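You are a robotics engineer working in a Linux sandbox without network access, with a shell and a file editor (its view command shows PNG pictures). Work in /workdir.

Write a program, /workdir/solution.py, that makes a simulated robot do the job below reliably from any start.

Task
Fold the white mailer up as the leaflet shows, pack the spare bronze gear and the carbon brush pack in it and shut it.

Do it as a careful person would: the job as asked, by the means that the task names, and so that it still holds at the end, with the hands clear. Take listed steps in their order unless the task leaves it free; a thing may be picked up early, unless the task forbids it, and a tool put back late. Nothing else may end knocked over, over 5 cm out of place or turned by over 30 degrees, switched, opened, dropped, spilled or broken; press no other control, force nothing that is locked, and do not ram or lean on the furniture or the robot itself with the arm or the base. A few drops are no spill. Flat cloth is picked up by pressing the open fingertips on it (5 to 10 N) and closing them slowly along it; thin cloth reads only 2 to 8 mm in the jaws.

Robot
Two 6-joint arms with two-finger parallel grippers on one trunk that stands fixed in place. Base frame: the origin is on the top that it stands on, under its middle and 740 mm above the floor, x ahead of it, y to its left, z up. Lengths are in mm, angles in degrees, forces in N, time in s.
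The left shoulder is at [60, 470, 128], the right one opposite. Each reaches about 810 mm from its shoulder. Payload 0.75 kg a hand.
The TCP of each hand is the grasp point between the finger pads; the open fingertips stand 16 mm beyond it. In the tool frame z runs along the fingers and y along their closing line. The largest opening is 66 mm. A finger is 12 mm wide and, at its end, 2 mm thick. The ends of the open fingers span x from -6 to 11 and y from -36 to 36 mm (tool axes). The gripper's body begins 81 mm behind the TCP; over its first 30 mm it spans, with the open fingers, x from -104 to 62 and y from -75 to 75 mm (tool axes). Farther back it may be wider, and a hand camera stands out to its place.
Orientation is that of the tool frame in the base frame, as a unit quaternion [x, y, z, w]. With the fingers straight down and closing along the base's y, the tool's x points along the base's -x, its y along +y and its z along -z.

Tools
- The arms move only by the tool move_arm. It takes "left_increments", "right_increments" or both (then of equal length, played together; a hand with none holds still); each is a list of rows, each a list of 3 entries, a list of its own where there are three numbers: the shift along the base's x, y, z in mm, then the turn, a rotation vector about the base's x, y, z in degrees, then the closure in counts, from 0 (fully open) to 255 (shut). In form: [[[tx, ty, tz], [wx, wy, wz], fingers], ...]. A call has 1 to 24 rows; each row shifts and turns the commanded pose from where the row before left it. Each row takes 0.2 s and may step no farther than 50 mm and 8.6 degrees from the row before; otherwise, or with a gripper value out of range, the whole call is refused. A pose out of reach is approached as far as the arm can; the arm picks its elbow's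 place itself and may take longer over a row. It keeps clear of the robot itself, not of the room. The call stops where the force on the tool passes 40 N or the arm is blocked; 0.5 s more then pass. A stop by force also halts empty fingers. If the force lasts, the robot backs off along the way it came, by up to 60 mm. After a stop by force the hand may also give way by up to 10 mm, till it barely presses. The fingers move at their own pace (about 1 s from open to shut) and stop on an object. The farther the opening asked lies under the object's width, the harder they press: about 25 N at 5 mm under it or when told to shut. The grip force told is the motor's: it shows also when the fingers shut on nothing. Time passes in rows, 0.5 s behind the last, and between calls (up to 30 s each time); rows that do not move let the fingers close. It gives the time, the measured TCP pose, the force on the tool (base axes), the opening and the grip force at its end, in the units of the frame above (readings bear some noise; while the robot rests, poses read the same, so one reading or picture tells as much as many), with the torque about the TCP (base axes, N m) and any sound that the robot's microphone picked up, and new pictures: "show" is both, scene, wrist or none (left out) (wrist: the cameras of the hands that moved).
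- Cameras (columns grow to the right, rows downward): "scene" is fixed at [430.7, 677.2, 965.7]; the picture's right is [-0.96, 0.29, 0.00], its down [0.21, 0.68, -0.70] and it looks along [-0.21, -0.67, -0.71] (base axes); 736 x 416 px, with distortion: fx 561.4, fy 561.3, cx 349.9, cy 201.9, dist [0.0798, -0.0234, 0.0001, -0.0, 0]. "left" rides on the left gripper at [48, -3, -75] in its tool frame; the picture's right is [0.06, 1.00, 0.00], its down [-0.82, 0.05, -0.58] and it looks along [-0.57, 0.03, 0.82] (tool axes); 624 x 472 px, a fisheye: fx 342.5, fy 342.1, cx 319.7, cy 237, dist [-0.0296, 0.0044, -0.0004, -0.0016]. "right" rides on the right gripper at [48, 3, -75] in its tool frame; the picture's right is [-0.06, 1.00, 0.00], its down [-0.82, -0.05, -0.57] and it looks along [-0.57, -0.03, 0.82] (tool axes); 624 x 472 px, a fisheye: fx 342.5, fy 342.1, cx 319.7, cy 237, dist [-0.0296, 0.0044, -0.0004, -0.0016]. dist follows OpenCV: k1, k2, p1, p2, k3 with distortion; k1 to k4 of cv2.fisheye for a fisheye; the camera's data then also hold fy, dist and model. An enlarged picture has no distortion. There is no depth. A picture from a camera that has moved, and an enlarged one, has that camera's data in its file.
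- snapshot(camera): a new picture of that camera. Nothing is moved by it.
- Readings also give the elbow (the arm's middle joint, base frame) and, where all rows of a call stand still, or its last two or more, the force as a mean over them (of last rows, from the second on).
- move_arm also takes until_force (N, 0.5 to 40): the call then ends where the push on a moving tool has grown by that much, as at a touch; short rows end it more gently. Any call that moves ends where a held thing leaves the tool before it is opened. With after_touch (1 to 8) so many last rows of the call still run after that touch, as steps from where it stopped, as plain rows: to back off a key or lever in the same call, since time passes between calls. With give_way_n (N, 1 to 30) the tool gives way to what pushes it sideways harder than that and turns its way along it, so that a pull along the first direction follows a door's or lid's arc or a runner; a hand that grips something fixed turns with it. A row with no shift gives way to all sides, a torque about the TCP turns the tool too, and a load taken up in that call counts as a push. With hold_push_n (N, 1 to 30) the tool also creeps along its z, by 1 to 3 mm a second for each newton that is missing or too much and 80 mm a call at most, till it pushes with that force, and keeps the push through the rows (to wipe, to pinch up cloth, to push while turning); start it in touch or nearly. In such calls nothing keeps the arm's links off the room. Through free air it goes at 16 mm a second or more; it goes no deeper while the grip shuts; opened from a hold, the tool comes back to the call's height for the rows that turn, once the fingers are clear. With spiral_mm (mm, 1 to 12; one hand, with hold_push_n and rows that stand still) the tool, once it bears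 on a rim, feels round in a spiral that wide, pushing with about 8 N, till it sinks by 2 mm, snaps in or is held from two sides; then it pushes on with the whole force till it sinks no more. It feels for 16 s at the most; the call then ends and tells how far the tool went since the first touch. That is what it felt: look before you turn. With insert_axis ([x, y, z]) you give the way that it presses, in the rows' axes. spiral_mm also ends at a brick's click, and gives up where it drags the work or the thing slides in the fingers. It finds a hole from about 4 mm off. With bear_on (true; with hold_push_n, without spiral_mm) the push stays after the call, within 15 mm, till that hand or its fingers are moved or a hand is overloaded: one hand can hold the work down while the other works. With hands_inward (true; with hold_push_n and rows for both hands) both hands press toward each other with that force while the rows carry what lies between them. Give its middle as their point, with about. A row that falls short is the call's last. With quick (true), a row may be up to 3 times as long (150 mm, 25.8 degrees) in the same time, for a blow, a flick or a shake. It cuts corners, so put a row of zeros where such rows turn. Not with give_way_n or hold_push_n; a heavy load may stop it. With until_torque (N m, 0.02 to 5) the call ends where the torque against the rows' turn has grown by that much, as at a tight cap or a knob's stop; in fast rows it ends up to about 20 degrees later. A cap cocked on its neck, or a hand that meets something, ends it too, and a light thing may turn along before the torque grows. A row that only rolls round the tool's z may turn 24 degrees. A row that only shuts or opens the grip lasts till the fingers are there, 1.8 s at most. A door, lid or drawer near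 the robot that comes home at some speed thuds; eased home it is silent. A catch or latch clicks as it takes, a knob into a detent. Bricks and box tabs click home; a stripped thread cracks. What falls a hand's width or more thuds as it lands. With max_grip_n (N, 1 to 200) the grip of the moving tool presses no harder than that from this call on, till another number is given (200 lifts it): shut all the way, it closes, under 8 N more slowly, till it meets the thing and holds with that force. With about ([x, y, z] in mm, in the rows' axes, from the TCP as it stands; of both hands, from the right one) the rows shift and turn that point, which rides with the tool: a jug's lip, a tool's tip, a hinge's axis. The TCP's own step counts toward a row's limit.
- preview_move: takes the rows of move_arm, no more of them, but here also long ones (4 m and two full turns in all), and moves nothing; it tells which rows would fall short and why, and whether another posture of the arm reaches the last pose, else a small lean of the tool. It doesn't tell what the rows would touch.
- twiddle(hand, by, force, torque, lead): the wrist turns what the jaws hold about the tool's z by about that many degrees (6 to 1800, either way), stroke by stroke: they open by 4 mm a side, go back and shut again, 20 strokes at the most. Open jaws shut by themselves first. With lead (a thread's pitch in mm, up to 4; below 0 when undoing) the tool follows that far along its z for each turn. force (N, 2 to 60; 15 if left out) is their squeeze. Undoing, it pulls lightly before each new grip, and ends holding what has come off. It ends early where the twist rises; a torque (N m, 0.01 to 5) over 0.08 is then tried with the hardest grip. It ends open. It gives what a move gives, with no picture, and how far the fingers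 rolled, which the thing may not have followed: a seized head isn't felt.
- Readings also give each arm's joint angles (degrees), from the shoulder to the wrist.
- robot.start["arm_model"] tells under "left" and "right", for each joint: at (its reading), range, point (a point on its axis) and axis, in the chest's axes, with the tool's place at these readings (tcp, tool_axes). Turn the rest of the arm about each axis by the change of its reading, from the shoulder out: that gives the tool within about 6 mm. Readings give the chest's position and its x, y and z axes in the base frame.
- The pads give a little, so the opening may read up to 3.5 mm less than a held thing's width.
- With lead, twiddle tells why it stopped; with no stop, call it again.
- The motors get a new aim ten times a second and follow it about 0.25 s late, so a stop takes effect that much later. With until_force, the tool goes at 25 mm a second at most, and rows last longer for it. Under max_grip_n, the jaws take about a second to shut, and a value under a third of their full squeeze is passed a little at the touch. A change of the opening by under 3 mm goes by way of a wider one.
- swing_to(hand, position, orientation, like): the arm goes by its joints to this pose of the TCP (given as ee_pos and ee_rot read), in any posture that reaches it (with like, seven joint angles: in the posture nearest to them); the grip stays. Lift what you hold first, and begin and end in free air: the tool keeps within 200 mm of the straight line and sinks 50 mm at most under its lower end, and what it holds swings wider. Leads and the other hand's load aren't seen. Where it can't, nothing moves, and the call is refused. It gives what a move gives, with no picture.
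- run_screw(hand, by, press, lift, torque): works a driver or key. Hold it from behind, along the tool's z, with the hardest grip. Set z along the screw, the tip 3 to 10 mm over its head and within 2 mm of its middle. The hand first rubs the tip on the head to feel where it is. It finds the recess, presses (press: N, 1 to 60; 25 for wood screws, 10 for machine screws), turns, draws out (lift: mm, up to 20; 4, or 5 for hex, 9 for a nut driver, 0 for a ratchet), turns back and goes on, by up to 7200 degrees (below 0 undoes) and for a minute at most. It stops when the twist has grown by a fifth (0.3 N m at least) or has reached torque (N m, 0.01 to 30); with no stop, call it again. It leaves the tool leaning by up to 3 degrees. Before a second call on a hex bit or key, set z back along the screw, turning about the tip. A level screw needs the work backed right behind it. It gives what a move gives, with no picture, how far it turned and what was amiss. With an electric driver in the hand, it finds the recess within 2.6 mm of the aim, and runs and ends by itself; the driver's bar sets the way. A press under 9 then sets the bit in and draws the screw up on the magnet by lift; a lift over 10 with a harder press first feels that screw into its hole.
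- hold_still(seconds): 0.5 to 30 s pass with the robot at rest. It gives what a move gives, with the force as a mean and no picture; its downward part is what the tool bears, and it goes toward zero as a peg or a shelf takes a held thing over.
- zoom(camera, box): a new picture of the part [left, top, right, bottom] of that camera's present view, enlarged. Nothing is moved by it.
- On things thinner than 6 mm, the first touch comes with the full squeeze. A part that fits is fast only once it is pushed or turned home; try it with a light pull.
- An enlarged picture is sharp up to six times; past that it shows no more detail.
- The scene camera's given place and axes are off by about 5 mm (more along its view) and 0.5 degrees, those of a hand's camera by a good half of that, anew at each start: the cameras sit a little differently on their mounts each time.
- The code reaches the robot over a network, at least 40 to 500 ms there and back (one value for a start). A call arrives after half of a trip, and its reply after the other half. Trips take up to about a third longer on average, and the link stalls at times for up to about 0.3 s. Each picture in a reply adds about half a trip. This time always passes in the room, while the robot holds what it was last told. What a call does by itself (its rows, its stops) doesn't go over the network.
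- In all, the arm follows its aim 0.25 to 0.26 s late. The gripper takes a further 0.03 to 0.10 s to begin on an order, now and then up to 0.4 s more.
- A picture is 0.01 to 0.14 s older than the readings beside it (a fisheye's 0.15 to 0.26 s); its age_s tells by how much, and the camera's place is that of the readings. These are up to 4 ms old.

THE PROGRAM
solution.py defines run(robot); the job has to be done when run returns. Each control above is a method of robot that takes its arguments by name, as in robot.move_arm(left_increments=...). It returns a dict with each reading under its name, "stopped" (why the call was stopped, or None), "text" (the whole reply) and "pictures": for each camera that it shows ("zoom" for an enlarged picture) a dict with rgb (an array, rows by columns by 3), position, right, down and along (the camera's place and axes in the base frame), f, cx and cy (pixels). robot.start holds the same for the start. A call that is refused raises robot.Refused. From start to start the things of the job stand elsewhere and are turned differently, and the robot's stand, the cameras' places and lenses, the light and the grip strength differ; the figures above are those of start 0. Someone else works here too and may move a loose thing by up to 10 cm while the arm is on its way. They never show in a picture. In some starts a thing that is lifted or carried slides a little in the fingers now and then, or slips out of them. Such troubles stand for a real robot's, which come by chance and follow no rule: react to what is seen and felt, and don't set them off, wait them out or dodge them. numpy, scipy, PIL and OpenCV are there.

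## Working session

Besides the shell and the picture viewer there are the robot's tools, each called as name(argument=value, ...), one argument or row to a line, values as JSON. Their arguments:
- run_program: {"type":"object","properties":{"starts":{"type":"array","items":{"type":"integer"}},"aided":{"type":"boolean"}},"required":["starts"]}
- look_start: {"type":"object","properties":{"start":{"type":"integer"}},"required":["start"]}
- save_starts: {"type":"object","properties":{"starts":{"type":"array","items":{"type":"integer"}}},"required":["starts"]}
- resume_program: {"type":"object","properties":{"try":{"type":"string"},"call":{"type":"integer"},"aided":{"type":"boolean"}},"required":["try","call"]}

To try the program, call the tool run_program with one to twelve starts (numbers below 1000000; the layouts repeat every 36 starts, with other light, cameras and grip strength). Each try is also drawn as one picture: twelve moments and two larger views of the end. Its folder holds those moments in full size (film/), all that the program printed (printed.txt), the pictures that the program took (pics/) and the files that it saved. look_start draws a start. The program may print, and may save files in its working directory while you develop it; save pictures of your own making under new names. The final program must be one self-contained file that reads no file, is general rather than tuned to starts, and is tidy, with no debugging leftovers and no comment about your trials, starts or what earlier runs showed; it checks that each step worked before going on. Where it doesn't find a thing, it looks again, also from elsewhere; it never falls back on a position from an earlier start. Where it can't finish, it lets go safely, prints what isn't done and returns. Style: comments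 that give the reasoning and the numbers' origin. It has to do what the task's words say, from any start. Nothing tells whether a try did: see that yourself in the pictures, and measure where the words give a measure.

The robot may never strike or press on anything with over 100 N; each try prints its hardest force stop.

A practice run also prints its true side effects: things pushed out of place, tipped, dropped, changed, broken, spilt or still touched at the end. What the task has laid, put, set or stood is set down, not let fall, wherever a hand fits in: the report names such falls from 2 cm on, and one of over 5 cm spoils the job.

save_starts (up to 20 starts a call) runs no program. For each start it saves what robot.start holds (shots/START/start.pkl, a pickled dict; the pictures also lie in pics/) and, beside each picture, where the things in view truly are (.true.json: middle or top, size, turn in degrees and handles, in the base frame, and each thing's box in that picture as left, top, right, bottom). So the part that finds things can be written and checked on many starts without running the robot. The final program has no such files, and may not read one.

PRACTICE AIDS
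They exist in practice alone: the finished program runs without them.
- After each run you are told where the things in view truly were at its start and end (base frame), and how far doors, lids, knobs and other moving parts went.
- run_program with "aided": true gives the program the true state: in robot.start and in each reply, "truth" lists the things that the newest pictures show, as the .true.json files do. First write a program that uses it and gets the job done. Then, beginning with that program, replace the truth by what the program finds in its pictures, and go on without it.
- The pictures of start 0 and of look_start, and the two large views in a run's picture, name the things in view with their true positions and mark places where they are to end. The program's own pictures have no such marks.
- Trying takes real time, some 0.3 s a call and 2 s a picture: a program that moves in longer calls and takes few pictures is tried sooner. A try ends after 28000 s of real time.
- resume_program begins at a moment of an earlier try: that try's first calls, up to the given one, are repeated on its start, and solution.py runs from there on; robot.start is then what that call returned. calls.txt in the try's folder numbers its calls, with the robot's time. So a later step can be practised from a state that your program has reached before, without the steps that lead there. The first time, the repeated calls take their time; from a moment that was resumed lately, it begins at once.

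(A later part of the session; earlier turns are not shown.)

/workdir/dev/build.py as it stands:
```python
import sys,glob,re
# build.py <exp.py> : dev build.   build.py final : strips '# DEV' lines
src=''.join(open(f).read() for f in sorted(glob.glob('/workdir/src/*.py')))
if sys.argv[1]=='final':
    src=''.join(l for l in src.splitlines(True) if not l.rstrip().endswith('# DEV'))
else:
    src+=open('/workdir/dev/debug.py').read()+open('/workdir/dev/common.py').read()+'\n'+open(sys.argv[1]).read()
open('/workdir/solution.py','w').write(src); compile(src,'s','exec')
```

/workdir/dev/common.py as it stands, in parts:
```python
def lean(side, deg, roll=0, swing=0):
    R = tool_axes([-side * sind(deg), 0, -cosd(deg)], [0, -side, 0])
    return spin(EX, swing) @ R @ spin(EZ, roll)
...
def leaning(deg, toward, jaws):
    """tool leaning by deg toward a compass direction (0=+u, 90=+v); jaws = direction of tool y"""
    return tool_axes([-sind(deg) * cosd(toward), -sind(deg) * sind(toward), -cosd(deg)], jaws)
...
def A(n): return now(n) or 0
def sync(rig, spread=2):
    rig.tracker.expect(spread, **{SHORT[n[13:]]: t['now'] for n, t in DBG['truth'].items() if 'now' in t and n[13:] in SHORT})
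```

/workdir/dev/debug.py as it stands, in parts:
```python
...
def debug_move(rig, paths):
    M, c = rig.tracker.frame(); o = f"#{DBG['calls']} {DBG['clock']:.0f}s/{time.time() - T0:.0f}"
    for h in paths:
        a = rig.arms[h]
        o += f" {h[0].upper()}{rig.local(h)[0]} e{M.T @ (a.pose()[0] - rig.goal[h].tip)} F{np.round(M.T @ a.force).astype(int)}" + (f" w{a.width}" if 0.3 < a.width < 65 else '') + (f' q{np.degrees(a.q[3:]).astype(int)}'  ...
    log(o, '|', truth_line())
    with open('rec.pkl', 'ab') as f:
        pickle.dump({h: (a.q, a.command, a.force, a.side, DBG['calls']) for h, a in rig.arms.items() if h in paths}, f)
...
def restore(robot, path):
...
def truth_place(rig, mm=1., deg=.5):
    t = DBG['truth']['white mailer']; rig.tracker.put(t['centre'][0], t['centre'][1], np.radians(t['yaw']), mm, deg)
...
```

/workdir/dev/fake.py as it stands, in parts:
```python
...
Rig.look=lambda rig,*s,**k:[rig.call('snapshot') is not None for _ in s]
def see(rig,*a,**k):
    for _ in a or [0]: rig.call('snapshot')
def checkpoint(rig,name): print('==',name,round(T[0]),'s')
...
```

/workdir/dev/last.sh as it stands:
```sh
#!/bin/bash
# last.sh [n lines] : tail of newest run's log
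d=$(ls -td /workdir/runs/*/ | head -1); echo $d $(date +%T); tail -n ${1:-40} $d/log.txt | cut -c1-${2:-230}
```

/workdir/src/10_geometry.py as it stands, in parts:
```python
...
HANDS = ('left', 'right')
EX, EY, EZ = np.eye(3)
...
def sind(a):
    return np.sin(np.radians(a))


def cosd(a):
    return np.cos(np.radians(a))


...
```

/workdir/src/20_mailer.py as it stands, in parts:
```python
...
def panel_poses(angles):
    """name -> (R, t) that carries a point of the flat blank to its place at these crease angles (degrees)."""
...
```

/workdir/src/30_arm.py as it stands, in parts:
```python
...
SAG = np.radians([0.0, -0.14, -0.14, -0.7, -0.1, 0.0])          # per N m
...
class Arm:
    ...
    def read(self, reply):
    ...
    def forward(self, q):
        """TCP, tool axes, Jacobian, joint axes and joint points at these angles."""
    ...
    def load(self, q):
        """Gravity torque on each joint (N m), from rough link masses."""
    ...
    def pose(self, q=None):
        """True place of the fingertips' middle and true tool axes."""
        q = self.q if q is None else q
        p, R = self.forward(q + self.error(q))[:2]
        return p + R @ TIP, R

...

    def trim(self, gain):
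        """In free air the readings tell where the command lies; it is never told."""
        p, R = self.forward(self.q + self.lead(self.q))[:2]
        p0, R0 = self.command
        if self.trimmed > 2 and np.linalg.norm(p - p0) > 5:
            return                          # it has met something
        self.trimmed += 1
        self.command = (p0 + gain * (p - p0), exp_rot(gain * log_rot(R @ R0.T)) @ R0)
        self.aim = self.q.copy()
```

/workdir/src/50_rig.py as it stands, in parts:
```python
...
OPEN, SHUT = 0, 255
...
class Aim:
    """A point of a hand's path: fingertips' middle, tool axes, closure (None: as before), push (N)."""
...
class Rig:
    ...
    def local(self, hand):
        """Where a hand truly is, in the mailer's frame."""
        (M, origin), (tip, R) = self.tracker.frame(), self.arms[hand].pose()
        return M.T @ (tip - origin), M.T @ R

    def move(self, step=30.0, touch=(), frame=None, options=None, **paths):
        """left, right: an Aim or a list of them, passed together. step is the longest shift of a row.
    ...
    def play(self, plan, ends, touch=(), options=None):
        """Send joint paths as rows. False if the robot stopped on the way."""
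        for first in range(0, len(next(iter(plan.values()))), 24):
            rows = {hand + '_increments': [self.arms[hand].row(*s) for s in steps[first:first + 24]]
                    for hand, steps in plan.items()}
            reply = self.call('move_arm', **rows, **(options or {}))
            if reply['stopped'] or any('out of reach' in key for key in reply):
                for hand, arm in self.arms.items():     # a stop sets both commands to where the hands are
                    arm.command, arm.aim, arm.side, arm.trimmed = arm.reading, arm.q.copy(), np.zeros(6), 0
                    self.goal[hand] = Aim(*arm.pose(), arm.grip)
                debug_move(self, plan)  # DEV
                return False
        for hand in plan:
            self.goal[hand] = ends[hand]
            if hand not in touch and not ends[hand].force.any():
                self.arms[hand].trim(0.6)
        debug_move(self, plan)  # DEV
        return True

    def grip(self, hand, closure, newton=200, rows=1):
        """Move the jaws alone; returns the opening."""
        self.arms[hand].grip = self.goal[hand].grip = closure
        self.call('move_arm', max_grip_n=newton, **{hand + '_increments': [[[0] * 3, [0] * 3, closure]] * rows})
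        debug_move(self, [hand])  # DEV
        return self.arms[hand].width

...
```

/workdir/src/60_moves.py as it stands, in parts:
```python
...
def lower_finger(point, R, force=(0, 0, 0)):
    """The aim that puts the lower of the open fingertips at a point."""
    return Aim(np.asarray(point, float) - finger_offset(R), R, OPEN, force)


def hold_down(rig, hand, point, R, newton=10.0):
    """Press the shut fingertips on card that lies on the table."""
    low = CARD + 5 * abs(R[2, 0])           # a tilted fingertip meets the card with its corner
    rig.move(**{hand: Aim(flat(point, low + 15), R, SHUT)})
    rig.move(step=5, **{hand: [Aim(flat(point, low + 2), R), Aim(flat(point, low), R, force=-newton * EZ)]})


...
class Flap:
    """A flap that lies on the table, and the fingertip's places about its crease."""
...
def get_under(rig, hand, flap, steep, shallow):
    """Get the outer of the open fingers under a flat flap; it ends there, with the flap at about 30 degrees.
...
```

resume_program(
  try="042_start32",
  call=71,
  aided=true,
)

```text
start 32: the program ran to its end; ended at 121 s after 16 calls; force stops 0; side effects: spares box is still touched; picture: runs/043_start32/film.png
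truly, at the start (base frame, mm): white mailer middle [247.0, 25.0, 2.0], turned 93.0 degrees; spare bronze gear middle [277.0, -340.0, 8.0], turned -72.0 degrees; white mailer inside top [243.0, 25.0, 3.0], turned 93.0 degrees; carbon brush pack middle [60.0, -215.0, 9.0], turned 138.0 degrees; white mailer front wall middle [325.0, 29.0, 2.0], turned to 0.0 degrees (shut 90.0, open 0.0); white mailer left front ear middle [329.0, -72.0, 2.0], turned to -0.0 degrees (shut 90.0, open 0.0); white mailer left outer wall middle [253.0, -87.0, 2.0], turned to -0.0 degrees (shut 90.0, open 0.0); white mailer left wall top middle [254.0, -119.0, 2.0], turned to -0.0 degrees (shut 90.0, open 0.0); white mailer back wall middle [169.0, 22.0, 2.0], turned to -0.0 degrees (shut 90.0, open 0.0); white mailer left back ear middle [176.0, -79.0, 2.0], turned to 0.0 degrees (shut 90.0, open 0.0); white mailer left inner wall middle [256.0, -151.0, 2.0], turned to -0.0 degrees (shut 90.0, open 0.0); white mailer right front ear middle [319.0, 130.0, 2.0], turned to -0.0 degrees (shut 90.0, open 0.0); white mailer right outer wall middle [242.0, 138.0, 2.0], turned to -0.0 degrees (shut 90.0, open 0.0); white mailer right back ear middle [166.0, 123.0, 2.0], turned to 0.0 degrees (shut 90.0, open 0.0); white mailer right wall top middle [240.0, 170.0, 2.0], turned to -0.0 degrees (shut 90.0, open 0.0); white mailer lid middle [93.0, 18.0, 2.0], turned to -0.0 degrees (shut 90.0, open 0.0)
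truly, at the end (base frame, mm): white mailer middle [244.0, 23.0, 2.0], turned 91.0 degrees; spare bronze gear middle [277.0, -340.0, 8.0], turned -72.0 degrees; white mailer inside top [240.0, 23.0, 3.0], turned 91.0 degrees; carbon brush pack middle [60.0, -215.0, 9.0], turned 138.0 degrees; white mailer right outer wall middle [243.0, 135.0, 2.0], turned to 0.8 degrees (shut 90.0, open 0.0); white mailer right back ear middle [167.0, 123.0, 2.0], turned to 1.4 degrees (shut 90.0, open 0.0); white mailer right wall top middle [243.0, 168.0, 2.0], turned to -0.0 degrees (shut 90.0, open 0.0); white mailer right front ear middle [307.0, 125.0, 25.0], turned to -0.1 degrees (shut 90.0, open 0.0); white mailer left wall top middle [246.0, -93.0, 52.0], turned to 55.6 degrees (shut 90.0, open 0.0); white mailer left inner wall middle [245.0, -64.0, 61.0], turned to 57.6 degrees (shut 90.0, open 0.0); white mailer back wall middle [166.0, 22.0, 2.0], turned to -0.0 degrees (shut 90.0, open 0.0); white mailer right inner wall middle [243.0, 199.0, 3.0], turned to -0.0 degrees (shut 90.0, open 0.0); white mailer front wall middle [309.0, 24.0, 26.0], turned to 57.9 degrees (shut 90.0, open 0.0); white mailer left front ear middle [292.0, -64.0, 35.0], turned to 68.5 degrees (shut 90.0, open 0.0); white mailer left outer wall middle [245.0, -77.0, 25.0], turned to 54.9 degrees (shut 90.0, open 0.0); white mailer right lid wing middle [89.0, 114.0, 2.0], turned to 1.3 degrees (shut 90.0, open 0.0)
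truly, parts that move: white mailer front wall turns from 90 (shut) to 0 (open) degrees: 0 at the start, 0 to 57.9 on the way, 57.9 at the end; white mailer left front ear turns from 90 (shut) to 0 (open) degrees: -0 at the start, -0 to 100.6 on the way, 68.5 at the end; white mailer left outer wall turns from 90 (shut) to 0 (open) degrees: -0 at the start, -0 to 90.2 on the way, 54.9 at the end; white mailer left wall top turns from 90 (shut) to 0 (open) degrees: -0 at the start, -0 to 139.4 on the way, 55.6 at the end; white mailer back wall turns from 90 (shut) to 0 (open) degrees: -0 at the start, -0 to -0 on the way, -0 at the end; white mailer left back ear turns from 90 (shut) to 0 (open) degrees: 0 at the start, 0 to 0.1 on the way, 0.1 at the end; white mailer left inner wall turns from 90 (shut) to 0 (open) degrees: -0 at the start, -42.6 to 119.2 on the way, 57.6 at the end; white mailer right front ear turns from 90 (shut) to 0 (open) degrees: -0 at the start, -0.1 to -0 on the way, -0.1 at the end
```

```bash
cd /workdir; dev/last.sh 30
```

```text
/workdir/runs/043_start32/ 13:12:15
#72 100s/28 R[-113.8    6.    62.6] e[0.9 1.  0.8] F[17 -5 -3] w1.9 | M(244,28,2) y91 t0 front=55 fe-=73 o-=46 t-=59 i-=3
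#73 104s/33 R[-95.    5.6 121.4] e[ 0.3  0.6 -0.3] F[-14   5  -3] w32.6 | M(244,28,2) y91 t0 front=55 fe-=73 o-=46 t-=59 i-=3
== checkpoint a call 73
#74 106s/38 R[-165.3   -0.1   83.9] e[-0.5 -0.1  0.5] F[0 0 5] | M(244,28,2) y91 t0 front=55 fe-=73 o-=46 t-=59 i-=3
#75 108s/41 R[-110.6   -0.4   82.2] e[-0.9 -0.4 -0.3] F[-9  6 -1] | M(244,28,2) y91 t0 front=55 fe-=73 o-=60 t-=71 i-=3
#76 110s/45 R[-77.9  -0.8  58.5] e[ 1.3 -0.8  2.7] F[-9  5  2] | M(244,28,2) y91 t0 front=54 fe-=89 o-=78 t-=74 i-=26
#77 111s/47 R[-70.   -0.9  42.7] e[ 7.6 -0.9  9. ] F[ 4 -2 11] | M(244,28,2) y91 t0 front=55 fe-=101 o-=90 t-=40 i-=73
#78 112s/50 R[-66.7   0.5  30.9] e[0.8 0.5 1.1] F[-9  4  1] w34.2 | M(244,28,2) y91 t0 front=55 fe-=87 o-=86 t-=53 i-=89
#79 see zoom | M(244,28,2) y91 t0 front=56 fe-=87 o-=86 t-=54 i-=88
   ! stopped in row 3 (right hand): the held thing left the tool; the commanded pose is now the measured one
#80 114s/55 R[-69.9   0.3  28.3] e[0. 0. 0.] F[10 -5  1] w27.2 | M(244,28,2) y91 t0 front=56 fe-=88 o-=87 t-=60 i-=94
#81 115s/58 R[-76.7  -0.6  33.4] e[ 3.3 -0.6  9.4] F[-11   5   1] w24.0 | M(245,22,2) y91 t0 front=56 fe-=88 o-=87 t-=61 i-=93 be+=1
== checkpoint b call 81
#82 116s/60 R[-78.2  -0.8  33. ] e[ 1.8 -0.8  9. ] F[-10   5   2] w8.0 | M(244,27,2) y91 t0 front=57 fe-=89 o-=90 t-=61 i-=119 be+=1
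#83 see zoom | M(244,27,2) y91 t0 front=57 fe-=89 o-=90 t-=60 i-=119 be+=1
#84 118s/66 R[-77.9  -0.5  33. ] e[ 2.1 -0.5  9. ] F[0 0 0] w26.9 | M(245,24,2) y91 t0 front=58 fe-=88 o-=87 t-=66 i-=90 be+=1
#85 121s/69 R[-138.3  -21.6  119.3] e[ 1.7 -1.6  9.3] F[10 -9  0] | M(244,23,2) y91 t0 front=58 fe-=68 o-=55 t-=56 i-=58 be+=1 w+=1
#86 see zoom | M(244,23,2) y91 t0 front=58 fe-=68 o-=55 t-=56 i-=58 be+=1 w+=1
#87 see right | M(244,23,2) y91 t0 front=58 fe-=68 o-=55 t-=56 i-=58 be+=1 w+=1
== checkpoint c call 87
```

```bash
cd /workdir
cat > dev/e19.py <<'E'
@guarded
def run(robot):
    rig = restore(robot, '/workdir/runs/038_start32/ck_a.pkl'); tr = rig.tracker
    V = lean(-1, 0, 90); sync(rig); truth_place(rig)
    p = rig.local('right')[0]
    rig.move(right=Aim(p, V, force=(0, 0, -5)), touch=HANDS); rig.grip('right', SHUT, 4)
    L = leaning(35, -35, (1, 0, 0))
    rig.move(left=[Aim((62, 15, 20), lean(1, 33, 90)), Aim((50, -30, 85), L), Aim((25, -100, 80), L), Aim((25, -90, 40), L)], step=25)
    for v in (-70, -58, -50): rig.move(left=Aim((25, v, 42), L), step=6, touch=HANDS)
    see(rig, 'zoom', w=120); checkpoint(rig, 'a')
    rig.move(right=Aim((-80, p[1], 14), V, 195), touch=HANDS)
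    rig.move(right=Aim((-80, p[1], 32), V), step=8, touch=HANDS)
    rig.grip('right', SHUT, 10)
    for z, f in ((30, 10), (27, 16), (22, 18)):
        if not rig.move(right=Aim((-80, p[1], z), V, force=(0, 0, -f)), step=3, touch=HANDS): break
    checkpoint(rig, 'b'); p = rig.local('right')[0]
    rig.move(right=Aim(p, V), touch=HANDS)
    rig.move(left=Aim((25, -100, 50), L), step=15)
    rig.grip('right', 150)
    rig.move(right=[Aim((-80, 0, 90), V), Aim((-140, -20, 110), lean(-1, 25, 90), OPEN)], step=25)
    see(rig, 'zoom', 'right', w=120); checkpoint(rig, 'c')
E
python3 dev/build.py dev/e19.py; python3 dev/fake.py
```

```text
EXC
time 3
#79 0s/0 R[-79.6   0.4   7.5] e[-2.6  1.3 -5.5] F[ 1 -2 24] | M(244,28,2) y91 t0 front=58 fe-=90 o-=90 t-=59 i-=120
#80 2s/0 R[-79.6   0.4   7.5] e[-2.6  1.3 -5.5] F[ 1 -2 24] | M(244,28,2) y91 t0 front=58 fe-=90 o-=90 t-=59 i-=120
Traceback (most recent call last):
  File "<string>", line 855, in run
  File "<string>", line 886, in run
  File "<string>", line 627, in move
Trouble: the left hand cannot reach [230.  89.  23.]
```

resume_program(
  try="038_start32",
  call=78,
  aided=true,
)

```text
start 32: the program ran to its end; ended at 108 s after 2 calls; force stops 0; side effects: spares box is still touched; spares box left side is still touched; spares box left inner is still touched; picture: runs/044_start32/film.png
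truly, at the start (base frame, mm): white mailer middle [247.0, 25.0, 2.0], turned 93.0 degrees; spare bronze gear middle [277.0, -340.0, 8.0], turned -72.0 degrees; white mailer inside top [243.0, 25.0, 3.0], turned 93.0 degrees; carbon brush pack middle [60.0, -215.0, 9.0], turned 138.0 degrees; white mailer front wall middle [325.0, 29.0, 2.0], turned to 0.0 degrees (shut 90.0, open 0.0); white mailer left front ear middle [329.0, -72.0, 2.0], turned to -0.0 degrees (shut 90.0, open 0.0); white mailer left outer wall middle [253.0, -87.0, 2.0], turned to -0.0 degrees (shut 90.0, open 0.0); white mailer left wall top middle [254.0, -119.0, 2.0], turned to -0.0 degrees (shut 90.0, open 0.0); white mailer back wall middle [169.0, 22.0, 2.0], turned to -0.0 degrees (shut 90.0, open 0.0); white mailer left back ear middle [176.0, -79.0, 2.0], turned to 0.0 degrees (shut 90.0, open 0.0); white mailer left inner wall middle [256.0, -151.0, 2.0], turned to -0.0 degrees (shut 90.0, open 0.0); white mailer right front ear middle [319.0, 130.0, 2.0], turned to -0.0 degrees (shut 90.0, open 0.0); white mailer right outer wall middle [242.0, 138.0, 2.0], turned to -0.0 degrees (shut 90.0, open 0.0); white mailer right back ear middle [166.0, 123.0, 2.0], turned to 0.0 degrees (shut 90.0, open 0.0); white mailer right wall top middle [240.0, 170.0, 2.0], turned to -0.0 degrees (shut 90.0, open 0.0); white mailer lid middle [93.0, 18.0, 2.0], turned to -0.0 degrees (shut 90.0, open 0.0)
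truly, at the end (base frame, mm): white mailer middle [244.0, 28.0, 2.0], turned 91.0 degrees; spare bronze gear middle [277.0, -340.0, 8.0], turned -72.0 degrees; white mailer inside top [240.0, 28.0, 3.0], turned 91.0 degrees; carbon brush pack middle [60.0, -215.0, 9.0], turned 138.0 degrees; white mailer left outer wall middle [245.0, -55.0, 31.0], turned to 90.3 degrees (shut 90.0, open 0.0); white mailer left inner wall middle [245.0, -49.0, 35.0], turned to 119.8 degrees (shut 90.0, open 0.0); white mailer left wall top middle [245.0, -52.0, 61.0], turned to 59.8 degrees (shut 90.0, open 0.0); white mailer left front ear middle [291.0, -51.0, 36.0], turned to 89.9 degrees (shut 90.0, open 0.0); white mailer right outer wall middle [241.0, 140.0, 2.0], turned to 0.1 degrees (shut 90.0, open 0.0); white mailer right back ear middle [165.0, 128.0, 2.0], turned to 0.1 degrees (shut 90.0, open 0.0); white mailer right wall top middle [241.0, 173.0, 2.0], turned to -0.0 degrees (shut 90.0, open 0.0); white mailer right front ear middle [305.0, 130.0, 25.0], turned to -0.1 degrees (shut 90.0, open 0.0); white mailer left back ear middle [169.0, -75.0, 2.0], turned to 0.0 degrees (shut 90.0, open 0.0); white mailer back wall middle [165.0, 26.0, 2.0], turned to 0.0 degrees (shut 90.0, open 0.0); white mailer front wall middle [308.0, 29.0, 26.0], turned to 58.4 degrees (shut 90.0, open 0.0); white mailer right inner wall middle [240.0, 204.0, 2.0], turned to -0.0 degrees (shut 90.0, open 0.0)
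truly, parts that move: white mailer front wall turns from 90 (shut) to 0 (open) degrees: 0 at the start, 0 to 58.4 on the way, 58.4 at the end; white mailer left front ear turns from 90 (shut) to 0 (open) degrees: -0 at the start, -0 to 89.9 on the way, 89.9 at the end; white mailer left outer wall turns from 90 (shut) to 0 (open) degrees: -0 at the start, -0 to 90.3 on the way, 90.3 at the end; white mailer left wall top turns from 90 (shut) to 0 (open) degrees: -0 at the start, -0 to 59.8 on the way, 59.8 at the end; white mailer back wall turns from 90 (shut) to 0 (open) degrees: -0 at the start, -0 to -0 on the way, 0 at the end; white mailer left back ear turns from 90 (shut) to 0 (open) degrees: 0 at the start, 0 to 0 on the way, 0 at the end; white mailer left inner wall turns from 90 (shut) to 0 (open) degrees: -0 at the start, -0 to 124.7 on the way, 119.8 at the end; white mailer right front ear turns from 90 (shut) to 0 (open) degrees: -0 at the start, -0.1 to -0 on the way, -0.1 at the end
EXC
```

```bash
cd /workdir; dev/last.sh 30
```

```text
/workdir/runs/044_start32/ 13:15:50
#79 108s/24 R[-76.8  -0.8  12.3] e[ 0.3  0.1 -0.7] F[ 9 -4 -3] w8.3 | M(244,28,2) y91 t0 front=58 fe-=90 o-=90 t-=60 i-=120
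#80 108s/26 R[-76.8  -0.9  12.3] e[ 0.3  0.  -0.7] F[ 8 -4 -3] w8.3 | M(244,28,2) y91 t0 front=58 fe-=90 o-=90 t-=60 i-=120
Traceback (most recent call last):
  File "solution.py", line 855, in run
    try: f(robot)
         ~^^^^^^^
  File "solution.py", line 886, in run
    rig.move(left=[Aim((62, 15, 20), lean(1, 33, 90)), Aim((50, -30, 85), L), Aim((25, -100, 80), L), Aim((25, -90, 40), L)], step=25)
    ~~~~~~~~^^^^^^^^^^^^^^^^^^^^^^^^^^^^^^^^^^^^^^^^^^^^^^^^^^^^^^^^^^^^^^^^^^^^^^^^^^^^^^^^^^^^^^^^^^^^^^^^^^^^^^^^^^^^^^^^^^^^^^^^^^
  File "solution.py", line 627, in move
    raise Trouble(f'the {hand} hand cannot reach {np.round(aim.tip)}')
<run_path>.Trouble: the left hand cannot reach [230.  89.  23.]
```

```bash
cd /workdir; sed -i 's/leaning(35, -35, (1, 0, 0))/leaning(35, -40, (-1, 0, 0))/' dev/e19.py; python3 dev/build.py dev/e19.py; python3 dev/fake.py
```

```text
== a 12 s
== b 20 s
== c 28 s
time 28
```

resume_program(
  try="038_start32",
  call=78,
  aided=true,
)

```text
start 32: the program ran to its end; ended at 131 s after 19 calls; force stops 0; side effects: none; picture: runs/045_start32/film.png
truly, at the start (base frame, mm): white mailer middle [247.0, 25.0, 2.0], turned 93.0 degrees; spare bronze gear middle [277.0, -340.0, 8.0], turned -72.0 degrees; white mailer inside top [243.0, 25.0, 3.0], turned 93.0 degrees; carbon brush pack middle [60.0, -215.0, 9.0], turned 138.0 degrees; white mailer front wall middle [325.0, 29.0, 2.0], turned to 0.0 degrees (shut 90.0, open 0.0); white mailer left front ear middle [329.0, -72.0, 2.0], turned to -0.0 degrees (shut 90.0, open 0.0); white mailer left outer wall middle [253.0, -87.0, 2.0], turned to -0.0 degrees (shut 90.0, open 0.0); white mailer left wall top middle [254.0, -119.0, 2.0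], turned to -0.0 degrees (shut 90.0, open 0.0); white mailer back wall middle [169.0, 22.0, 2.0], turned to -0.0 degrees (shut 90.0, open 0.0); white mailer left back ear middle [176.0, -79.0, 2.0], turned to 0.0 degrees (shut 90.0, open 0.0); white mailer left inner wall middle [256.0, -151.0, 2.0], turned to -0.0 degrees (shut 90.0, open 0.0); white mailer right front ear middle [319.0, 130.0, 2.0], turned to -0.0 degrees (shut 90.0, open 0.0); white mailer right outer wall middle [242.0, 138.0, 2.0], turned to -0.0 degrees (shut 90.0, open 0.0); white mailer right back ear middle [166.0, 123.0, 2.0], turned to 0.0 degrees (shut 90.0, open 0.0); white mailer right wall top middle [240.0, 170.0, 2.0], turned to -0.0 degrees (shut 90.0, open 0.0); white mailer lid middle [93.0, 18.0, 2.0], turned to -0.0 degrees (shut 90.0, open 0.0)
truly, at the end (base frame, mm): white mailer middle [241.0, 20.0, 2.0], turned 93.0 degrees; spare bronze gear middle [277.0, -340.0, 8.0], turned -72.0 degrees; white mailer inside top [237.0, 20.0, 3.0], turned 93.0 degrees; carbon brush pack middle [60.0, -215.0, 9.0], turned 138.0 degrees; white mailer front wall middle [303.0, 23.0, 27.0], turned to 63.2 degrees (shut 90.0, open 0.0); white mailer left inner wall middle [245.0, -73.0, 65.0], turned to 71.3 degrees (shut 90.0, open 0.0); white mailer left wall top middle [246.0, -99.0, 51.0], turned to 34.0 degrees (shut 90.0, open 0.0); white mailer right front ear middle [298.0, 124.0, 26.0], turned to 0.0 degrees (shut 90.0, open 0.0); white mailer left front ear middle [288.0, -64.0, 35.0], turned to 72.9 degrees (shut 90.0, open 0.0); white mailer left outer wall middle [245.0, -81.0, 25.0], turned to 52.2 degrees (shut 90.0, open 0.0); white mailer right outer wall middle [236.0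, 133.0, 2.0], turned to 0.6 degrees (shut 90.0, open 0.0); white mailer left back ear middle [169.0, -84.0, 2.0], turned to -0.0 degrees (shut 90.0, open 0.0); white mailer right wall top middle [235.0, 165.0, 2.0], turned to 0.5 degrees (shut 90.0, open 0.0); white mailer right inner wall middle [233.0, 196.0, 3.0], turned to 0.4 degrees (shut 90.0, open 0.0); white mailer back wall middle [163.0, 17.0, 2.0], turned to -0.0 degrees (shut 90.0, open 0.0); white mailer right back ear middle [160.0, 118.0, 2.0], turned to 1.1 degrees (shut 90.0, open 0.0)
truly, parts that move: white mailer front wall turns from 90 (shut) to 0 (open) degrees: 0 at the start, 0 to 63.2 on the way, 63.2 at the end; white mailer left front ear turns from 90 (shut) to 0 (open) degrees: -0 at the start, -0 to 90 on the way, 72.9 at the end; white mailer left outer wall turns from 90 (shut) to 0 (open) degrees: -0 at the start, -0 to 90.4 on the way, 52.2 at the end; white mailer left wall top turns from 90 (shut) to 0 (open) degrees: -0 at the start, -0 to 60.9 on the way, 34 at the end; white mailer back wall turns from 90 (shut) to 0 (open) degrees: -0 at the start, -0.9 to 0.6 on the way, -0 at the end; white mailer left back ear turns from 90 (shut) to 0 (open) degrees: 0 at the start, 0 to 0.1 on the way, -0 at the end; white mailer left inner wall turns from 90 (shut) to 0 (open) degrees: -0 at the start, -0 to 121.6 on the way, 71.3 at the end; white mailer right front ear turns from 90 (shut) to 0 (open) degrees: -0 at the start, -0.1 to -0 on the way, 0 at the end
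```

```bash
cd /workdir; dev/last.sh 30
```

```text
/workdir/runs/045_start32/ 13:17:43
#79 108s/5 R[-76.8  -0.8  12.3] e[ 0.3  0.1 -0.7] F[ 9 -4 -3] w8.3 | M(244,28,2) y91 t0 front=58 fe-=90 o-=90 t-=60 i-=120
#80 108s/7 R[-76.8  -0.9  12.3] e[ 0.3  0.  -0.7] F[ 8 -4 -3] w8.3 | M(244,28,2) y91 t0 front=58 fe-=90 o-=90 t-=60 i-=120
#81 112s/13 L[ 25.9 -89.2  39.2] e[ 0.9  0.8 -0.8] F[-1 -1  4] | M(242,30,2) y92 t0 front=59 fe-=90 o-=90 t-=60 i-=120
#82 113s/17 L[ 29.4 -78.8  42.8] e[ 4.4 -8.8  0.8] F[-10 -14  -4] | M(236,31,3) y94 t1 front=59 fe-=90 o-=90 t-=60 i-=120
#83 114s/19 L[ 32.6 -72.7  42.9] e[  7.6 -14.7   0.9] F[ -6 -15  -3] | M(231,32,3) y95 t1 front=59 fe-=90 o-=90 t-=60 i-=120
#84 115s/21 L[ 34.2 -68.8  42.9] e[  9.2 -18.8   0.9] F[ -6 -15  -4] | M(228,32,3) y96 t1 front=59 fe-=90 o-=90 t-=60 i-=120
#85 see zoom | M(228,32,3) y96 t1 front=59 fe-=90 o-=90 t-=60 i-=120
== checkpoint a call 85
#86 117s/26 R[-79.8  -0.3  13.8] e[ 0.2  0.6 -0.2] F[ 9 -3 -5] w14.4 | M(220,20,2) y106 t0 front=63 fe-=90 o-=90 t-=55 i-=122
#87 119s/29 R[-81.6  -0.3  30.7] e[-1.6  0.6 -1.3] F[ 2  0 -8] w16.0 | M(217,16,12) y107 t6 front=63 fe-=90 o-=90 t-=54 i-=121 o+=3
#88 120s/32 R[-81.6  -0.2  31.2] e[-1.6  0.7 -0.8] F[ 7 -4 -6] w13.4 | M(218,17,13) y106 t6 front=63 fe-=90 o-=90 t-=56 i-=121 o+=2
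#89 121s/35 R[-84.1   2.4  18.8] e[ -4.1   3.3 -11.2] F[1 1 4] w11.2 | M(219,17,4) y104 t1 front=63 fe-=90 o-=90 t-=60 i-=120 o+=1
#90 122s/37 R[-85.2   3.1  14.7] e[ -5.2   3.9 -12.3] F[ 1  0 11] w10.9 | M(219,17,2) y103 t0 front=63 fe-=90 o-=90 t-=60 i-=119
#91 123s/39 R[-84.9   2.6  12.4] e[-4.9  3.5 -9.6] F[ 0  1 16] w11.2 | M(219,17,2) y103 t0 front=63 fe-=90 o-=90 t-=61 i-=119
== checkpoint b call 91
#92 125s/43 R[-84.6   5.   12.3] e[ 0.3  2.4 -0.1] F[13 -4 -4] w10.9 | M(219,18,2) y102 t0 front=63 fe-=90 o-=90 t-=60 i-=119
#93 127s/46 L[  24.4 -100.1   48.6] e[-0.6 -0.1 -1.4] F[ 9 10  1] | M(232,20,3) y92 t1 front=63 fe-=90 o-=90 t-=60 i-=119
#94 128s/49 R[-84.2   4.8  13.2] e[0.7 2.1 0.8] F[0 1 0] w27.5 | M(234,12,2) y91 t0 front=63 fe-=89 o-=89 t-=50 i-=110
#95 131s/53 R[-138.1  -19.7  111.7] e[1.9 0.3 1.7] F[11 -6  0] | M(241,20,2) y93 t0 front=63 fe-=73 o-=52 t-=34 i-=71 be+=1
#96 see zoom | M(241,20,2) y93 t0 front=63 fe-=73 o-=52 t-=34 i-=71 be+=1
#97 see right | M(241,20,2) y93 t0 front=63 fe-=73 o-=52 t-=34 i-=71 be+=1
== checkpoint c call 97
```

```bash
cd /workdir
cat dev/e10.py dev/e11.py dev/e12.py; tail -12 runs/026_start32/log.txt | cut -c1-150; cat runs/026_start32/solution.py | tail -22
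```

```text
def now(n): return DBG['truth'].get('white mailer ' + n, {'now': None})['now']
@guarded
def run(robot):
    rig = restore(robot, '/workdir/runs/012_start32/ck_cal.pkl'); tr = rig.tracker
    L = lean(1, 33, 90); F1 = lean(-1, 12, 0, 15); F2 = lean(-1, 12, 0, 33)
    rig.move(right=lower_finger((-42, -112, 30), F1), left=Aim((15, 33, 30), L, SHUT))
    hold_down(rig, 'left', (15, 33), L, 15)
    f = Flap((-42, -106.2), (0, 1), 57.2, 2.6)
    get_under(rig, 'right', f, F1, F2)
    rig.move(right=f.sweep(F2, (45, 10), (60, 12), (75, 12), (90, 12)), step=12, touch=HANDS)
    rig.move(right=f.sweep(F2, (110, 12), (130, 12)), step=15, touch=HANDS)
    rig.move(right=f.path(F2, *[(a, 12) for a in (110, 85, 60, 45)], (45, -20)), step=25)
    tr.expect(6, front=66); tr.may_have_slid(2, 1); rig.look('right')
    checkpoint(rig, 'a')
    if (now('front wall') or 60) < 50: return
    E = lean(-1, 40, 0, 30); w = tr.angles()['front']
    def ear(e, d, h, off=0):
        R, t = panel_poses({'front': w, 'front ear-': e})['front ear-']
        return Aim(R @ np.array([-80 - d, -49 - h, -off]) + t, E, SHUT)
    rig.move(right=[Aim((-110, -125, 60), E, SHUT), ear(0, 33, 26, 12)], step=25)
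    rig.move(right=[ear(e, 33, 26, 2) for e in (0, 30, 60)], step=12, touch=HANDS)
    rig.move(right=[ear(e, 33, 26, 2) for e in (90, 115)], step=12, touch=HANDS); see(rig, 'zoom')
    rig.move(right=[ear(80, 40, 26, 2), ear(40, 62, 35, 2)], step=25)
    tr.expect(8, **{'front ear-': 55})
    S1, S2 = lean(-1, 15, 90), lean(-1, 33, 90)
    rig.move(left=Aim((15, 33, 22), L), right=lower_finger((-207, 25, 40), S1)); hold_down(rig, 'left', (62, 15), L, 14)
    checkpoint(rig, 'b')
    f = Flap((-202.7, 25), (1, 0), 54.6, 1.)
    get_under(rig, 'right', f, S1, S2)
    def side(o, H, rho, R=S2):
        P, t = panel_poses({'outer-': o, 'top-': H / 2, 'inner-': H / 2})['inner-']
        return lower_finger(P @ np.array([-148.1 - rho, 5, 0]) + t, R)
    for p in (((10, 40, 38), (25, 45, 33)), ((45, 45, 25), (65, 45, 18)), ((85, 45, 12), (103, 45, 12))):
        rig.move(right=[side(*a) for a in p], step=12, touch=HANDS)
    see(rig, 'zoom')
    rig.move(right=[side(70, 30, 12), side(35, 20, 12), side(30, 15, 75)], step=25); see(rig, 'zoom', 'right')
    checkpoint(rig, 'c')
@guarded
def run(robot):
    rig = restore(robot, '/workdir/runs/025_start32/ck_a.pkl'); tr = rig.tracker
    L = lean(1, 33, 90); F2 = lean(-1, 12, 0, 33)
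    f = Flap((-42, -106.2), (0, 1), 57.2, 2.0)
    rig.move(right=f.path(F2, (45, -20), (45, 12), (65, 12)) + f.sweep(F2, (90, 12), (110, 12), (130, 12)), step=18, touch=HANDS)
    rig.move(right=f.sweep(F2, (145, 12), (160, 12)), step=12, touch=HANDS)
    rig.move(right=f.sweep(F2, (172, 12)), step=6, touch=HANDS)
    see(rig, 'zoom')
    rig.move(right=f.path(F2, *[(a, 12) for a in (150, 125, 100, 75, 60)], (60, -20)), step=25)
    w = now('front wall') or 88
    tr.expect(3, front=w); tr.may_have_slid(2, 1); rig.look('right')
    checkpoint(rig, 'a')
    E = leaning(38, 205, (0, 1, 0))
    def ear(e, d=38, h=9, off=4, k=0):
        R, t = panel_poses({'front': min(w, 90), 'front ear-': e})['front ear-']
        return Aim(R @ np.array([-80 - d, -49 - h, -off]) + t, E, SHUT, R[:, 2] * k * bending(e) / d)
    rig.move(right=[Aim((-120, -85, 70), E, SHUT), ear(0, off=16)], step=25)
    for es in ((0, 15, 30), (45, 60), (75, 90), (105, 120), (135,)):
        rig.move(right=[ear(e, k=2.6) for e in es], step=9, touch=HANDS)
    see(rig, 'zoom')
    rig.move(right=[ear(100), ear(70), ear(45, 45, 20), ear(45, 65, 45)], step=25)
    see(rig, 'zoom', 'right')
    checkpoint(rig, 'b')
def A(n): return now(n) or 0
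@guarded
def run(robot):
    rig = restore(robot, '/workdir/runs/025_start32/ck_a.pkl'); tr = rig.tracker
    L = lean(1, 33, 90)
    E = leaning(38, 205, (0, 1, 0))
    def ear(e, d=39, h=9, off=4, k=0, w=70):
        R, t = panel_poses({'front': w, 'front ear-': e})['front ear-']
        return Aim(R @ np.array([-80 - d, -49 - h, -off]) + t, E, SHUT, R[:, 2] * k * bending(e) / d)
    rig.move(right=[Aim((-135, -100, 70), E, SHUT), Aim((-130, -85, 16), E), ear(0, off=12, h=12)], step=25)
    for es in ((0, 15, 30), (45, 60), (75, 90), (105, 120), (135,)):
        rig.move(right=[ear(e, k=2.) for e in es], step=9, touch=HANDS)
    see(rig, 'zoom')
    rig.move(right=[ear(100), ear(70), ear(45, 45, 15), ear(45, 65, 45)], step=25)
    tr.expect(5, **{'front ear-': A('left front ear')})
    S1, S2 = lean(-1, 15, 90), lean(-1, 33, 90)
    rig.move(left=Aim((15, 33, 22), L), right=lower_finger((-207, 25, 40), S1)); hold_down(rig, 'left', (62, 15), L, 14)
    checkpoint(rig, 'b')
    if A('left front ear') < 35: return
    f = Flap((-202.7, 22), (1, 0), 54.6, 1.)
    get_under(rig, 'right', f, S1, S2)
    def inner(o, H, rho, off=0):
        P, t = panel_poses({'outer-': o, 'top-': H / 2, 'inner-': H / 2})['inner-']
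        return P @ np.array([-148.1 - rho, 15, -off]) + t
    for p in (((20, 28), (32, 33)), ((45, 38), (58, 42)), ((70, 46),)):
        rig.move(right=[lower_finger(inner(o, H, 46), S2) for o, H in p], step=12, touch=HANDS)
    rig.move(right=[lower_finger(inner(*a), S2) for a in ((45, 30, 46), (25, 18, 46), (20, 15, 46, 12))], step=25)
    o, H = A('left outer wall'), A('left wall top') + A('left inner wall')
    see(rig, 'zoom'); checkpoint(rig, 'c')
    S3 = lean(-1, 33, 90); g = Flap((-141.3, 10), (1, 0), 58, 2.)
    rig.move(right=[lower_finger(inner(o, H, 0, 14), S3)] + g.path(S3, (o - 8, 6)), step=14, touch=HANDS)
    for a in ((o + 10, o + 25), (75, 90), (105,)):
        rig.move(right=g.sweep(S3, *[(x, 6) for x in a]), step=12, touch=HANDS)
    see(rig, 'zoom')
    rig.move(right=g.path(S3, (80, 6), (55, 6), (35, 0), (35, -30)), step=25)
    see(rig, 'zoom', 'right'); checkpoint(rig, 'd')
#37 51s/53 R[-118.2  -90.    29.9] e[ -0.2 -22.2  22.3] F[-3 -7 22] | M(246,25,4) y92 t3 front=54 fe-=-25 back=3 fe+=-24
#38 53s/57 R[-122.4  -68.    38.1] e[ -6.8 -31.6  25.4] F[ -7 -13  17] | M(246,26,2) y92 t0 front=71 fe+=-19
#39 54s/59 R[-122.1  -65.9   38.8] e[-18.3 -45.2  23.5] F[-20 -11  20] | M(246,26,2) y92 t0 front=72 fe-=2 fe+=-22
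   ! stopped in row 3 (right hand): the force on the tool passed its limit at 40 N (the readings are from after the stop); the commanded pose is now t
#40 55s/62 R[-119.7  -70.6   37.9] e[0. 0. 0.] F[ 3 -4 -1] | M(245,27,2) y93 t0 front=75 fe-=-5 fe+=-25
#41 58s/67 R[-63.9 -31.7  40.5] e[  1.8 -16.4  24.3] F[-21  10  20] w1.6 | M(211,64,2) y109 t0 front=97 fe-=23 t-=2 fe+=-25
#42 59s/69 R[-59.3 -43.8  40.5] e[ -2.3 -23.7  25.1] F[-21  10  20] w1.3 | M(217,64,2) y113 t0 front=97 fe-=22 t-=1 fe+=-25
#43 see zoom | M(217,64,2) y113 t0 front=97 fe-=22 t-=1 fe+=-25
#44 61s/73 R[-128.1  -13.7   61.4] e[1.8 1.2 8.6] F[ 8 -8 -5] | M(209,63,2) y107 t0 front=81 fe-=4 t-=1 fe+=-25
#45 see zoom | M(209,63,2) y107 t0 front=81 fe-=4 t-=1 fe+=-25
#46 see right | M(209,63,2) y107 t0 front=81 fe-=4 t-=1 fe+=-25
== checkpoint b call 46
    rig = restore(robot, '/workdir/runs/025_start32/ck_a.pkl'); tr = rig.tracker
    L = lean(1, 33, 90); F2 = lean(-1, 12, 0, 33)
    f = Flap((-42, -106.2), (0, 1), 57.2, 2.0)
    rig.move(right=f.path(F2, (45, -20), (45, 12), (65, 12)) + f.sweep(F2, (90, 12), (110, 12), (130, 12)), step=18, touch=HANDS)
    rig.move(right=f.sweep(F2, (145, 12), (160, 12)), step=12, touch=HANDS)
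    rig.move(right=f.sweep(F2, (172, 12)), step=6, touch=HANDS)
    see(rig, 'zoom')
    rig.move(right=f.path(F2, *[(a, 12) for a in (150, 125, 100, 75, 60)], (60, -20)), step=25)
    w = now('front wall') or 88
    tr.expect(3, front=w); tr.may_have_slid(2, 1); rig.look('right')
    checkpoint(rig, 'a')
    E = leaning(38, 205, (0, 1, 0))
    def ear(e, d=38, h=9, off=4, k=0):
        R, t = panel_poses({'front': min(w, 90), 'front ear-': e})['front ear-']
        return Aim(R @ np.array([-80 - d, -49 - h, -off]) + t, E, SHUT, R[:, 2] * k * bending(e) / d)
    rig.move(right=[Aim((-120, -85, 70), E, SHUT), ear(0, off=16)], step=25)
    for es in ((0, 15, 30), (45, 60), (75, 90), (105, 120), (135,)):
        rig.move(right=[ear(e, k=2.6) for e in es], step=9, touch=HANDS)
    see(rig, 'zoom')
    rig.move(right=[ear(100), ear(70), ear(45, 45, 20), ear(45, 65, 45)], step=25)
    see(rig, 'zoom', 'right')
    checkpoint(rig, 'b')
```

```bash
cd /workdir; head -12 runs/026_start32/log.txt | cut -c1-170; cat runs/027_start32/log.txt | head -12 | cut -c1-150; ls runs/026_start32/pics
```

```text
#30 44s/35 R[-36.    9.7  56.1] e[0.7 2.6 2.5] F[ 16 -14  -2] | M(244,24,2) y91 t0 front=131
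#31 45s/38 R[-35.8  15.1  49.3] e[ 0.8 -5.4 14.9] F[ 1 -6 22] w64.3 | M(244,24,2) y91 t0 front=142 fe-=-12 fe+=-12
#32 46s/39 R[-35.3  17.7  43.8] e[ 1.3 -5.2 18.6] F[-1 -3 30] w63.4 | M(244,24,2) y91 t0 front=150 fe-=-35 fe+=-35
#34 see zoom | M(244,24,2) y91 t0 front=152 fe-=-42 fe+=-42
#35 48s/46 R[-36.1 -61.2  87.2] e[ 0.5 -0.7  1.4] F[-15  14  -2] | M(244,24,2) y91 t0 front=81 fe-=-29 fe+=-29
#36 match right 110/160 ok (249.4,26.9) y90.8 sd[1.6 1.4] front=82~1 | M(244,24,2) y91 t0 front=81 fe-=-29 fe+=-29
== checkpoint a call 36
#37 51s/53 R[-118.2  -90.    29.9] e[ -0.2 -22.2  22.3] F[-3 -7 22] | M(246,25,4) y92 t3 front=54 fe-=-25 back=3 fe+=-24
#38 53s/57 R[-122.4  -68.    38.1] e[ -6.8 -31.6  25.4] F[ -7 -13  17] | M(246,26,2) y92 t0 front=71 fe+=-19
#39 54s/59 R[-122.1  -65.9   38.8] e[-18.3 -45.2  23.5] F[-20 -11  20] | M(246,26,2) y92 t0 front=72 fe-=2 fe+=-22
   ! stopped in row 3 (right hand): the force on the tool passed its limit at 40 N (the readings are from after the stop); the commanded pose is now the measured one
#40 55s/62 R[-119.7  -70.6   37.9] e[0. 0. 0.] F[ 3 -4 -1] | M(245,27,2) y93 t0 front=75 fe-=-5 fe+=-25
#30 44s/6 R[-119.   -66.9   13.1] e[-0.  -1.1  4.9] F[ 5 -9 -2] | M(244,24,2) y91 t0 front=67 fe-=2
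#31 46s/9 R[-114.9  -36.1   14. ] e[ 1.6  2.1 -1. ] F[  8 -11  -6] | M(244,24,2) y91 t0 front=79 fe-=33
#32 47s/12 R[-101.5  -18.6   20.6] e[2.8 4.3 0.1] F[-1 -3 -7] | M(244,24,2) y91 t0 front=72 fe-=69
#33 48s/16 R[-81.3 -11.6  23.1] e[ 4.2  3.8 -0.2] F[-8  6  2] | M(244,24,2) y91 t0 front=67 fe-=100
#34 50s/18 R[-61.2 -20.4  22. ] e[ 4.1 -2.6 -0.5] F[-9  6  3] | M(244,24,2) y91 t0 front=63 fe-=130
#35 51s/20 R[-54.9 -28.8  20.3] e[ 1.4 -6.3 -0.4] F[-8  8  2] | M(244,24,2) y91 t0 front=59 fe-=143
#37 see zoom | M(244,24,2) y91 t0 front=59 fe-=143
#38 53s/26 R[-129.3  -23.8   56.7] e[ 0.6  1.  -1.5] F[ 9 -8 -5] | M(244,24,2) y91 t0 front=59 fe-=73
#39 57s/32 L[14.5 33.1 21.7] e[-0.5  0.1 -0.3] F[-2  0 -7] R[-173.7   24.7   49.8] e[ 1.4 -0.3  1.3] F[ 1 -2 -1] | M(243,27,2) y91 t0 front=59 fe-=73
#40 58s/34 L[61.6 15.2 19. ] e[-0.4  0.2  1. ] F[-9 -4 -5] | M(243,27,2) y91 t0 front=59 fe-=73
#41 60s/37 L[63.8 15.4  1.9] e[ 1.8  0.4 -1.1] F[-1  1 15] | M(243,27,2) y91 t0 front=59 fe-=73
== checkpoint b call 41
038_right.json
038_right.png
043_scene.json
043_scene.png
044_zoom.json
044_zoom.png
046_right.json
046_right.png
055_zoom.json
055_zoom.png
057_zoom.json
057_zoom.png
058_right.json
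058_right.png
```

```bash
cd /workdir
python3 - <<'E'
s=open('/workdir/src/50_rig.py').read()
old=s[s.index("                for hand, arm in self.arms.items():     # a stop"):s.index("                debug_move(self, plan)  # DEV\n                return False")]
new='''                for hand, arm in self.arms.items():     # a stop sets the commands to where the hands are
                    if hand in plan or 'force' in (reply['stopped'] or ''):
                        arm.restart(hanging='force' not in (reply['stopped'] or ''))
                        self.goal[hand] = Aim(*arm.pose(), arm.grip)
'''
s=s.replace(old,new); open('/workdir/src/50_rig.py','w').write(s)
s=open('/workdir/src/30_arm.py').read()
s=s.replace('''    def trim(self, gain):''','''    def restart(self, hanging):
        """After a stop. A hand that rests on nothing has sagged below its new command by the time it is read."""
        self.command = self.forward(self.q + SAG * self.load(self.q))[:2] if hanging else self.reading
        self.aim, self.side, self.trimmed = self.q.copy(), np.zeros(6), 0

    def trim(self, gain):''')
open('/workdir/src/30_arm.py','w').write(s)
E
grep -n 'stopped in row' -A3 runs/043_start32/log.txt | cut -c1-200; grep -h 'held thing' -B1 -A2 runs/036_start32/log.txt | cut -c1-160
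cat > dev/e20.py <<'E'
def side_R(s, deg): return lean(s, deg, -90 * s)
def hem_point(s, o, t, i, rho, v, z=1.5):
    k = '+' if s > 0 else '-'
    P, T = panel_poses({'outer' + k: o, 'top' + k: t, 'inner' + k: i})['inner' + k]
    return P @ np.array([s * (148.1 + rho), v, z]) + T
def closure(w): return 255 * (1 - w / 66)
def by_finger(point, R, w, toward):
    y = R[:, 1] * np.sign(R[:, 1] @ toward)
    return Aim(point - w / 2 * y, R, closure(w))
def prebend(rig, s, hand, v=-20):
    f = Flap((202.7 * s, v), (-s, 0), 57, 1.)
    get_under(rig, hand, f, side_R(s, 15), side_R(s, 33))
    def held(o, t, i, rho=13, f=0):
        return Aim(hem_point(s, o, t, i, rho, v), side_R(s, 90 - o - t - i), SHUT, f * np.array([-s * cosd(o), 0, -sind(o)]))
    R = side_R(s, 35)
    rig.move(step=10, touch=HANDS, **{hand: [by_finger(hem_point(s, o, 3, i, rho, v, 0), R, w, s * EX)
             for o, i, rho, w in ((6, 38, 44, 66), (9, 42, 35, 52), (10, 42, 24, 38), (10, 42, 14, 24))]})
    rig.move(step=4, touch=HANDS, **{hand: Aim(hem_point(s, 12, 3, 40, 13, v), R, closure(14))})
    rig.grip(hand, SHUT)
    rig.move(step=12, touch=HANDS, **{hand: [held(30, 8, 50), held(45, 10, 62, f=3), held(45, 14, 76, f=8)]})
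    for t, f in ((25, 13), (45, 15), (70, 15)):
        rig.move(step=3, touch=HANDS, **{hand: held(45, t, 90 - t, f=f)})
    rig.move(step=12, touch=HANDS, **{hand: [held(48, 90, -5), held(55, 75, 0)]})
    a = held(50, 68, 0); a.grip = closure(30); b = held(45, 62, 0, 75); b.grip = closure(40)
    rig.move(step=20, **{hand: [a, b]})
def roll(rig, s, hand, o, t, i, v=-20):
    def pusher(o, t, i, rho, w, ln, off=0): return by_finger(hem_point(s, o, t, i, rho, v, -off - 1), side_R(s, ln), w, -s * EX)
    def both(zo, t, i, rho):
        a, b = np.array([85.3 * s, v, zo]), hem_point(s, 90, t, i, rho, v, -.5)
        return Aim((a + b) / 2, side_R(s, np.degrees(np.arctan2(b[2] - a[2], abs(b[0] - a[0])))), closure(np.linalg.norm(b - a)))
    rig.move(step=25, **{hand: [pusher(o, t, i, 75, 62, 20, 25), pusher(o, t, i, 38, 62, 28, 18)]})
    rig.move(step=10, touch=HANDS, **{hand: [pusher(o, t, i, 38, 62, 28), pusher(62, t + 3, i + 4, 38, 62, 30), pusher(80, t + 6, i + 10, 38, 58, 32)]})
    rig.move(step=7, touch=HANDS, **{hand: [both(44, 78, 18, 38)]})
    rig.move(step=7, touch=HANDS, **{hand: [both(34, 82, 45, 40)]})
    rig.move(step=7, touch=HANDS, **{hand: [both(21, 84, 69, 44)]})
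    V = side_R(s, 0)
    rig.move(step=4, touch=HANDS, **{hand: Aim((77.5 * s, v, 13), V, closure(17))})
    checkpoint(rig, 'p')
    rig.move(step=4, touch=HANDS, **{hand: Aim((80 * s, v, 12), V, closure(10))})
@guarded
def run(robot):
    rig = restore(robot, '/workdir/runs/012_start32/ck_cal.pkl'); tr = rig.tracker
    L = side_R(1, 33)
    rig.move(right=lower_finger((-207, -20, 40), side_R(-1, 15)), left=Aim((62, -15, 40), L, SHUT))
    hold_down(rig, 'left', (62, -15), L, 15)
    prebend(rig, -1, 'right'); checkpoint(rig, 'a')
    o, t, i = A('left outer wall') or 45, A('left wall top') or 60, A('left inner wall')
    if t < 35: return
    roll(rig, -1, 'right', o, t, i); checkpoint(rig, 'b')
    V = side_R(-1, 0)
    rig.grip('right', 150)
    rig.move(right=[Aim((-80, -20, 90), V), Aim((-140, -20, 110), lean(-1, 25, 90), OPEN)], step=25)
    see(rig, 'zoom', 'right', w=120); checkpoint(rig, 'c')
E
python3 dev/build.py dev/e20.py; sed -i 's/^def see(rig/lag=lambda rig,h:np.array([3.,3,0])*np.array([1 if h=="right" else -1,1,1])\ndef see(rig/' dev/fake.py; python3 dev/fake.py
```

```text
10:   ! stopped in row 3 (right hand): the held thing left the tool; the commanded pose is now the measured one
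11-#80 114s/55 R[-69.9   0.3  28.3] e[0. 0. 0.] F[10 -5  1] w27.2 | M(244,28,2) y91 t0 front=56 fe-=88 o-=87 t-=60 i-=94
12-#81 115s/58 R[-76.7  -0.6  33.4] e[ 3.3 -0.6  9.4] F[-11   5   1] w24.0 | M(245,22,2) y91 t0 front=56 fe-=88 o-=87 t-=61 i-=93 be+=1
13-== checkpoint b call 81
#74 103s/32 R[-77.5   3.8  12.6] e[ 2.5  3.8 -1.4] F[ 3 -2 12] w12.8 | M(243,28,2) y91 t0 front=57 fe-=90 o-=90 t-=52 i-=123
   ! stopped in row 2 (right hand): the held thing left the tool; the commanded pose is now the measured one
#75 104s/35 R[-78.5   3.9   8.2] e[0. 0. 0.] F[0 0 0] w12.8 | M(243,27,2) y91 t0 front=58 fe-=90 o-=90 t-=55 i-=121
== checkpoint a call 75
#26  r jointstep -17
#31  r jointstep -19
== a 38 s
== p 50 s
== b 51 s
== c 56 s
time 56
```

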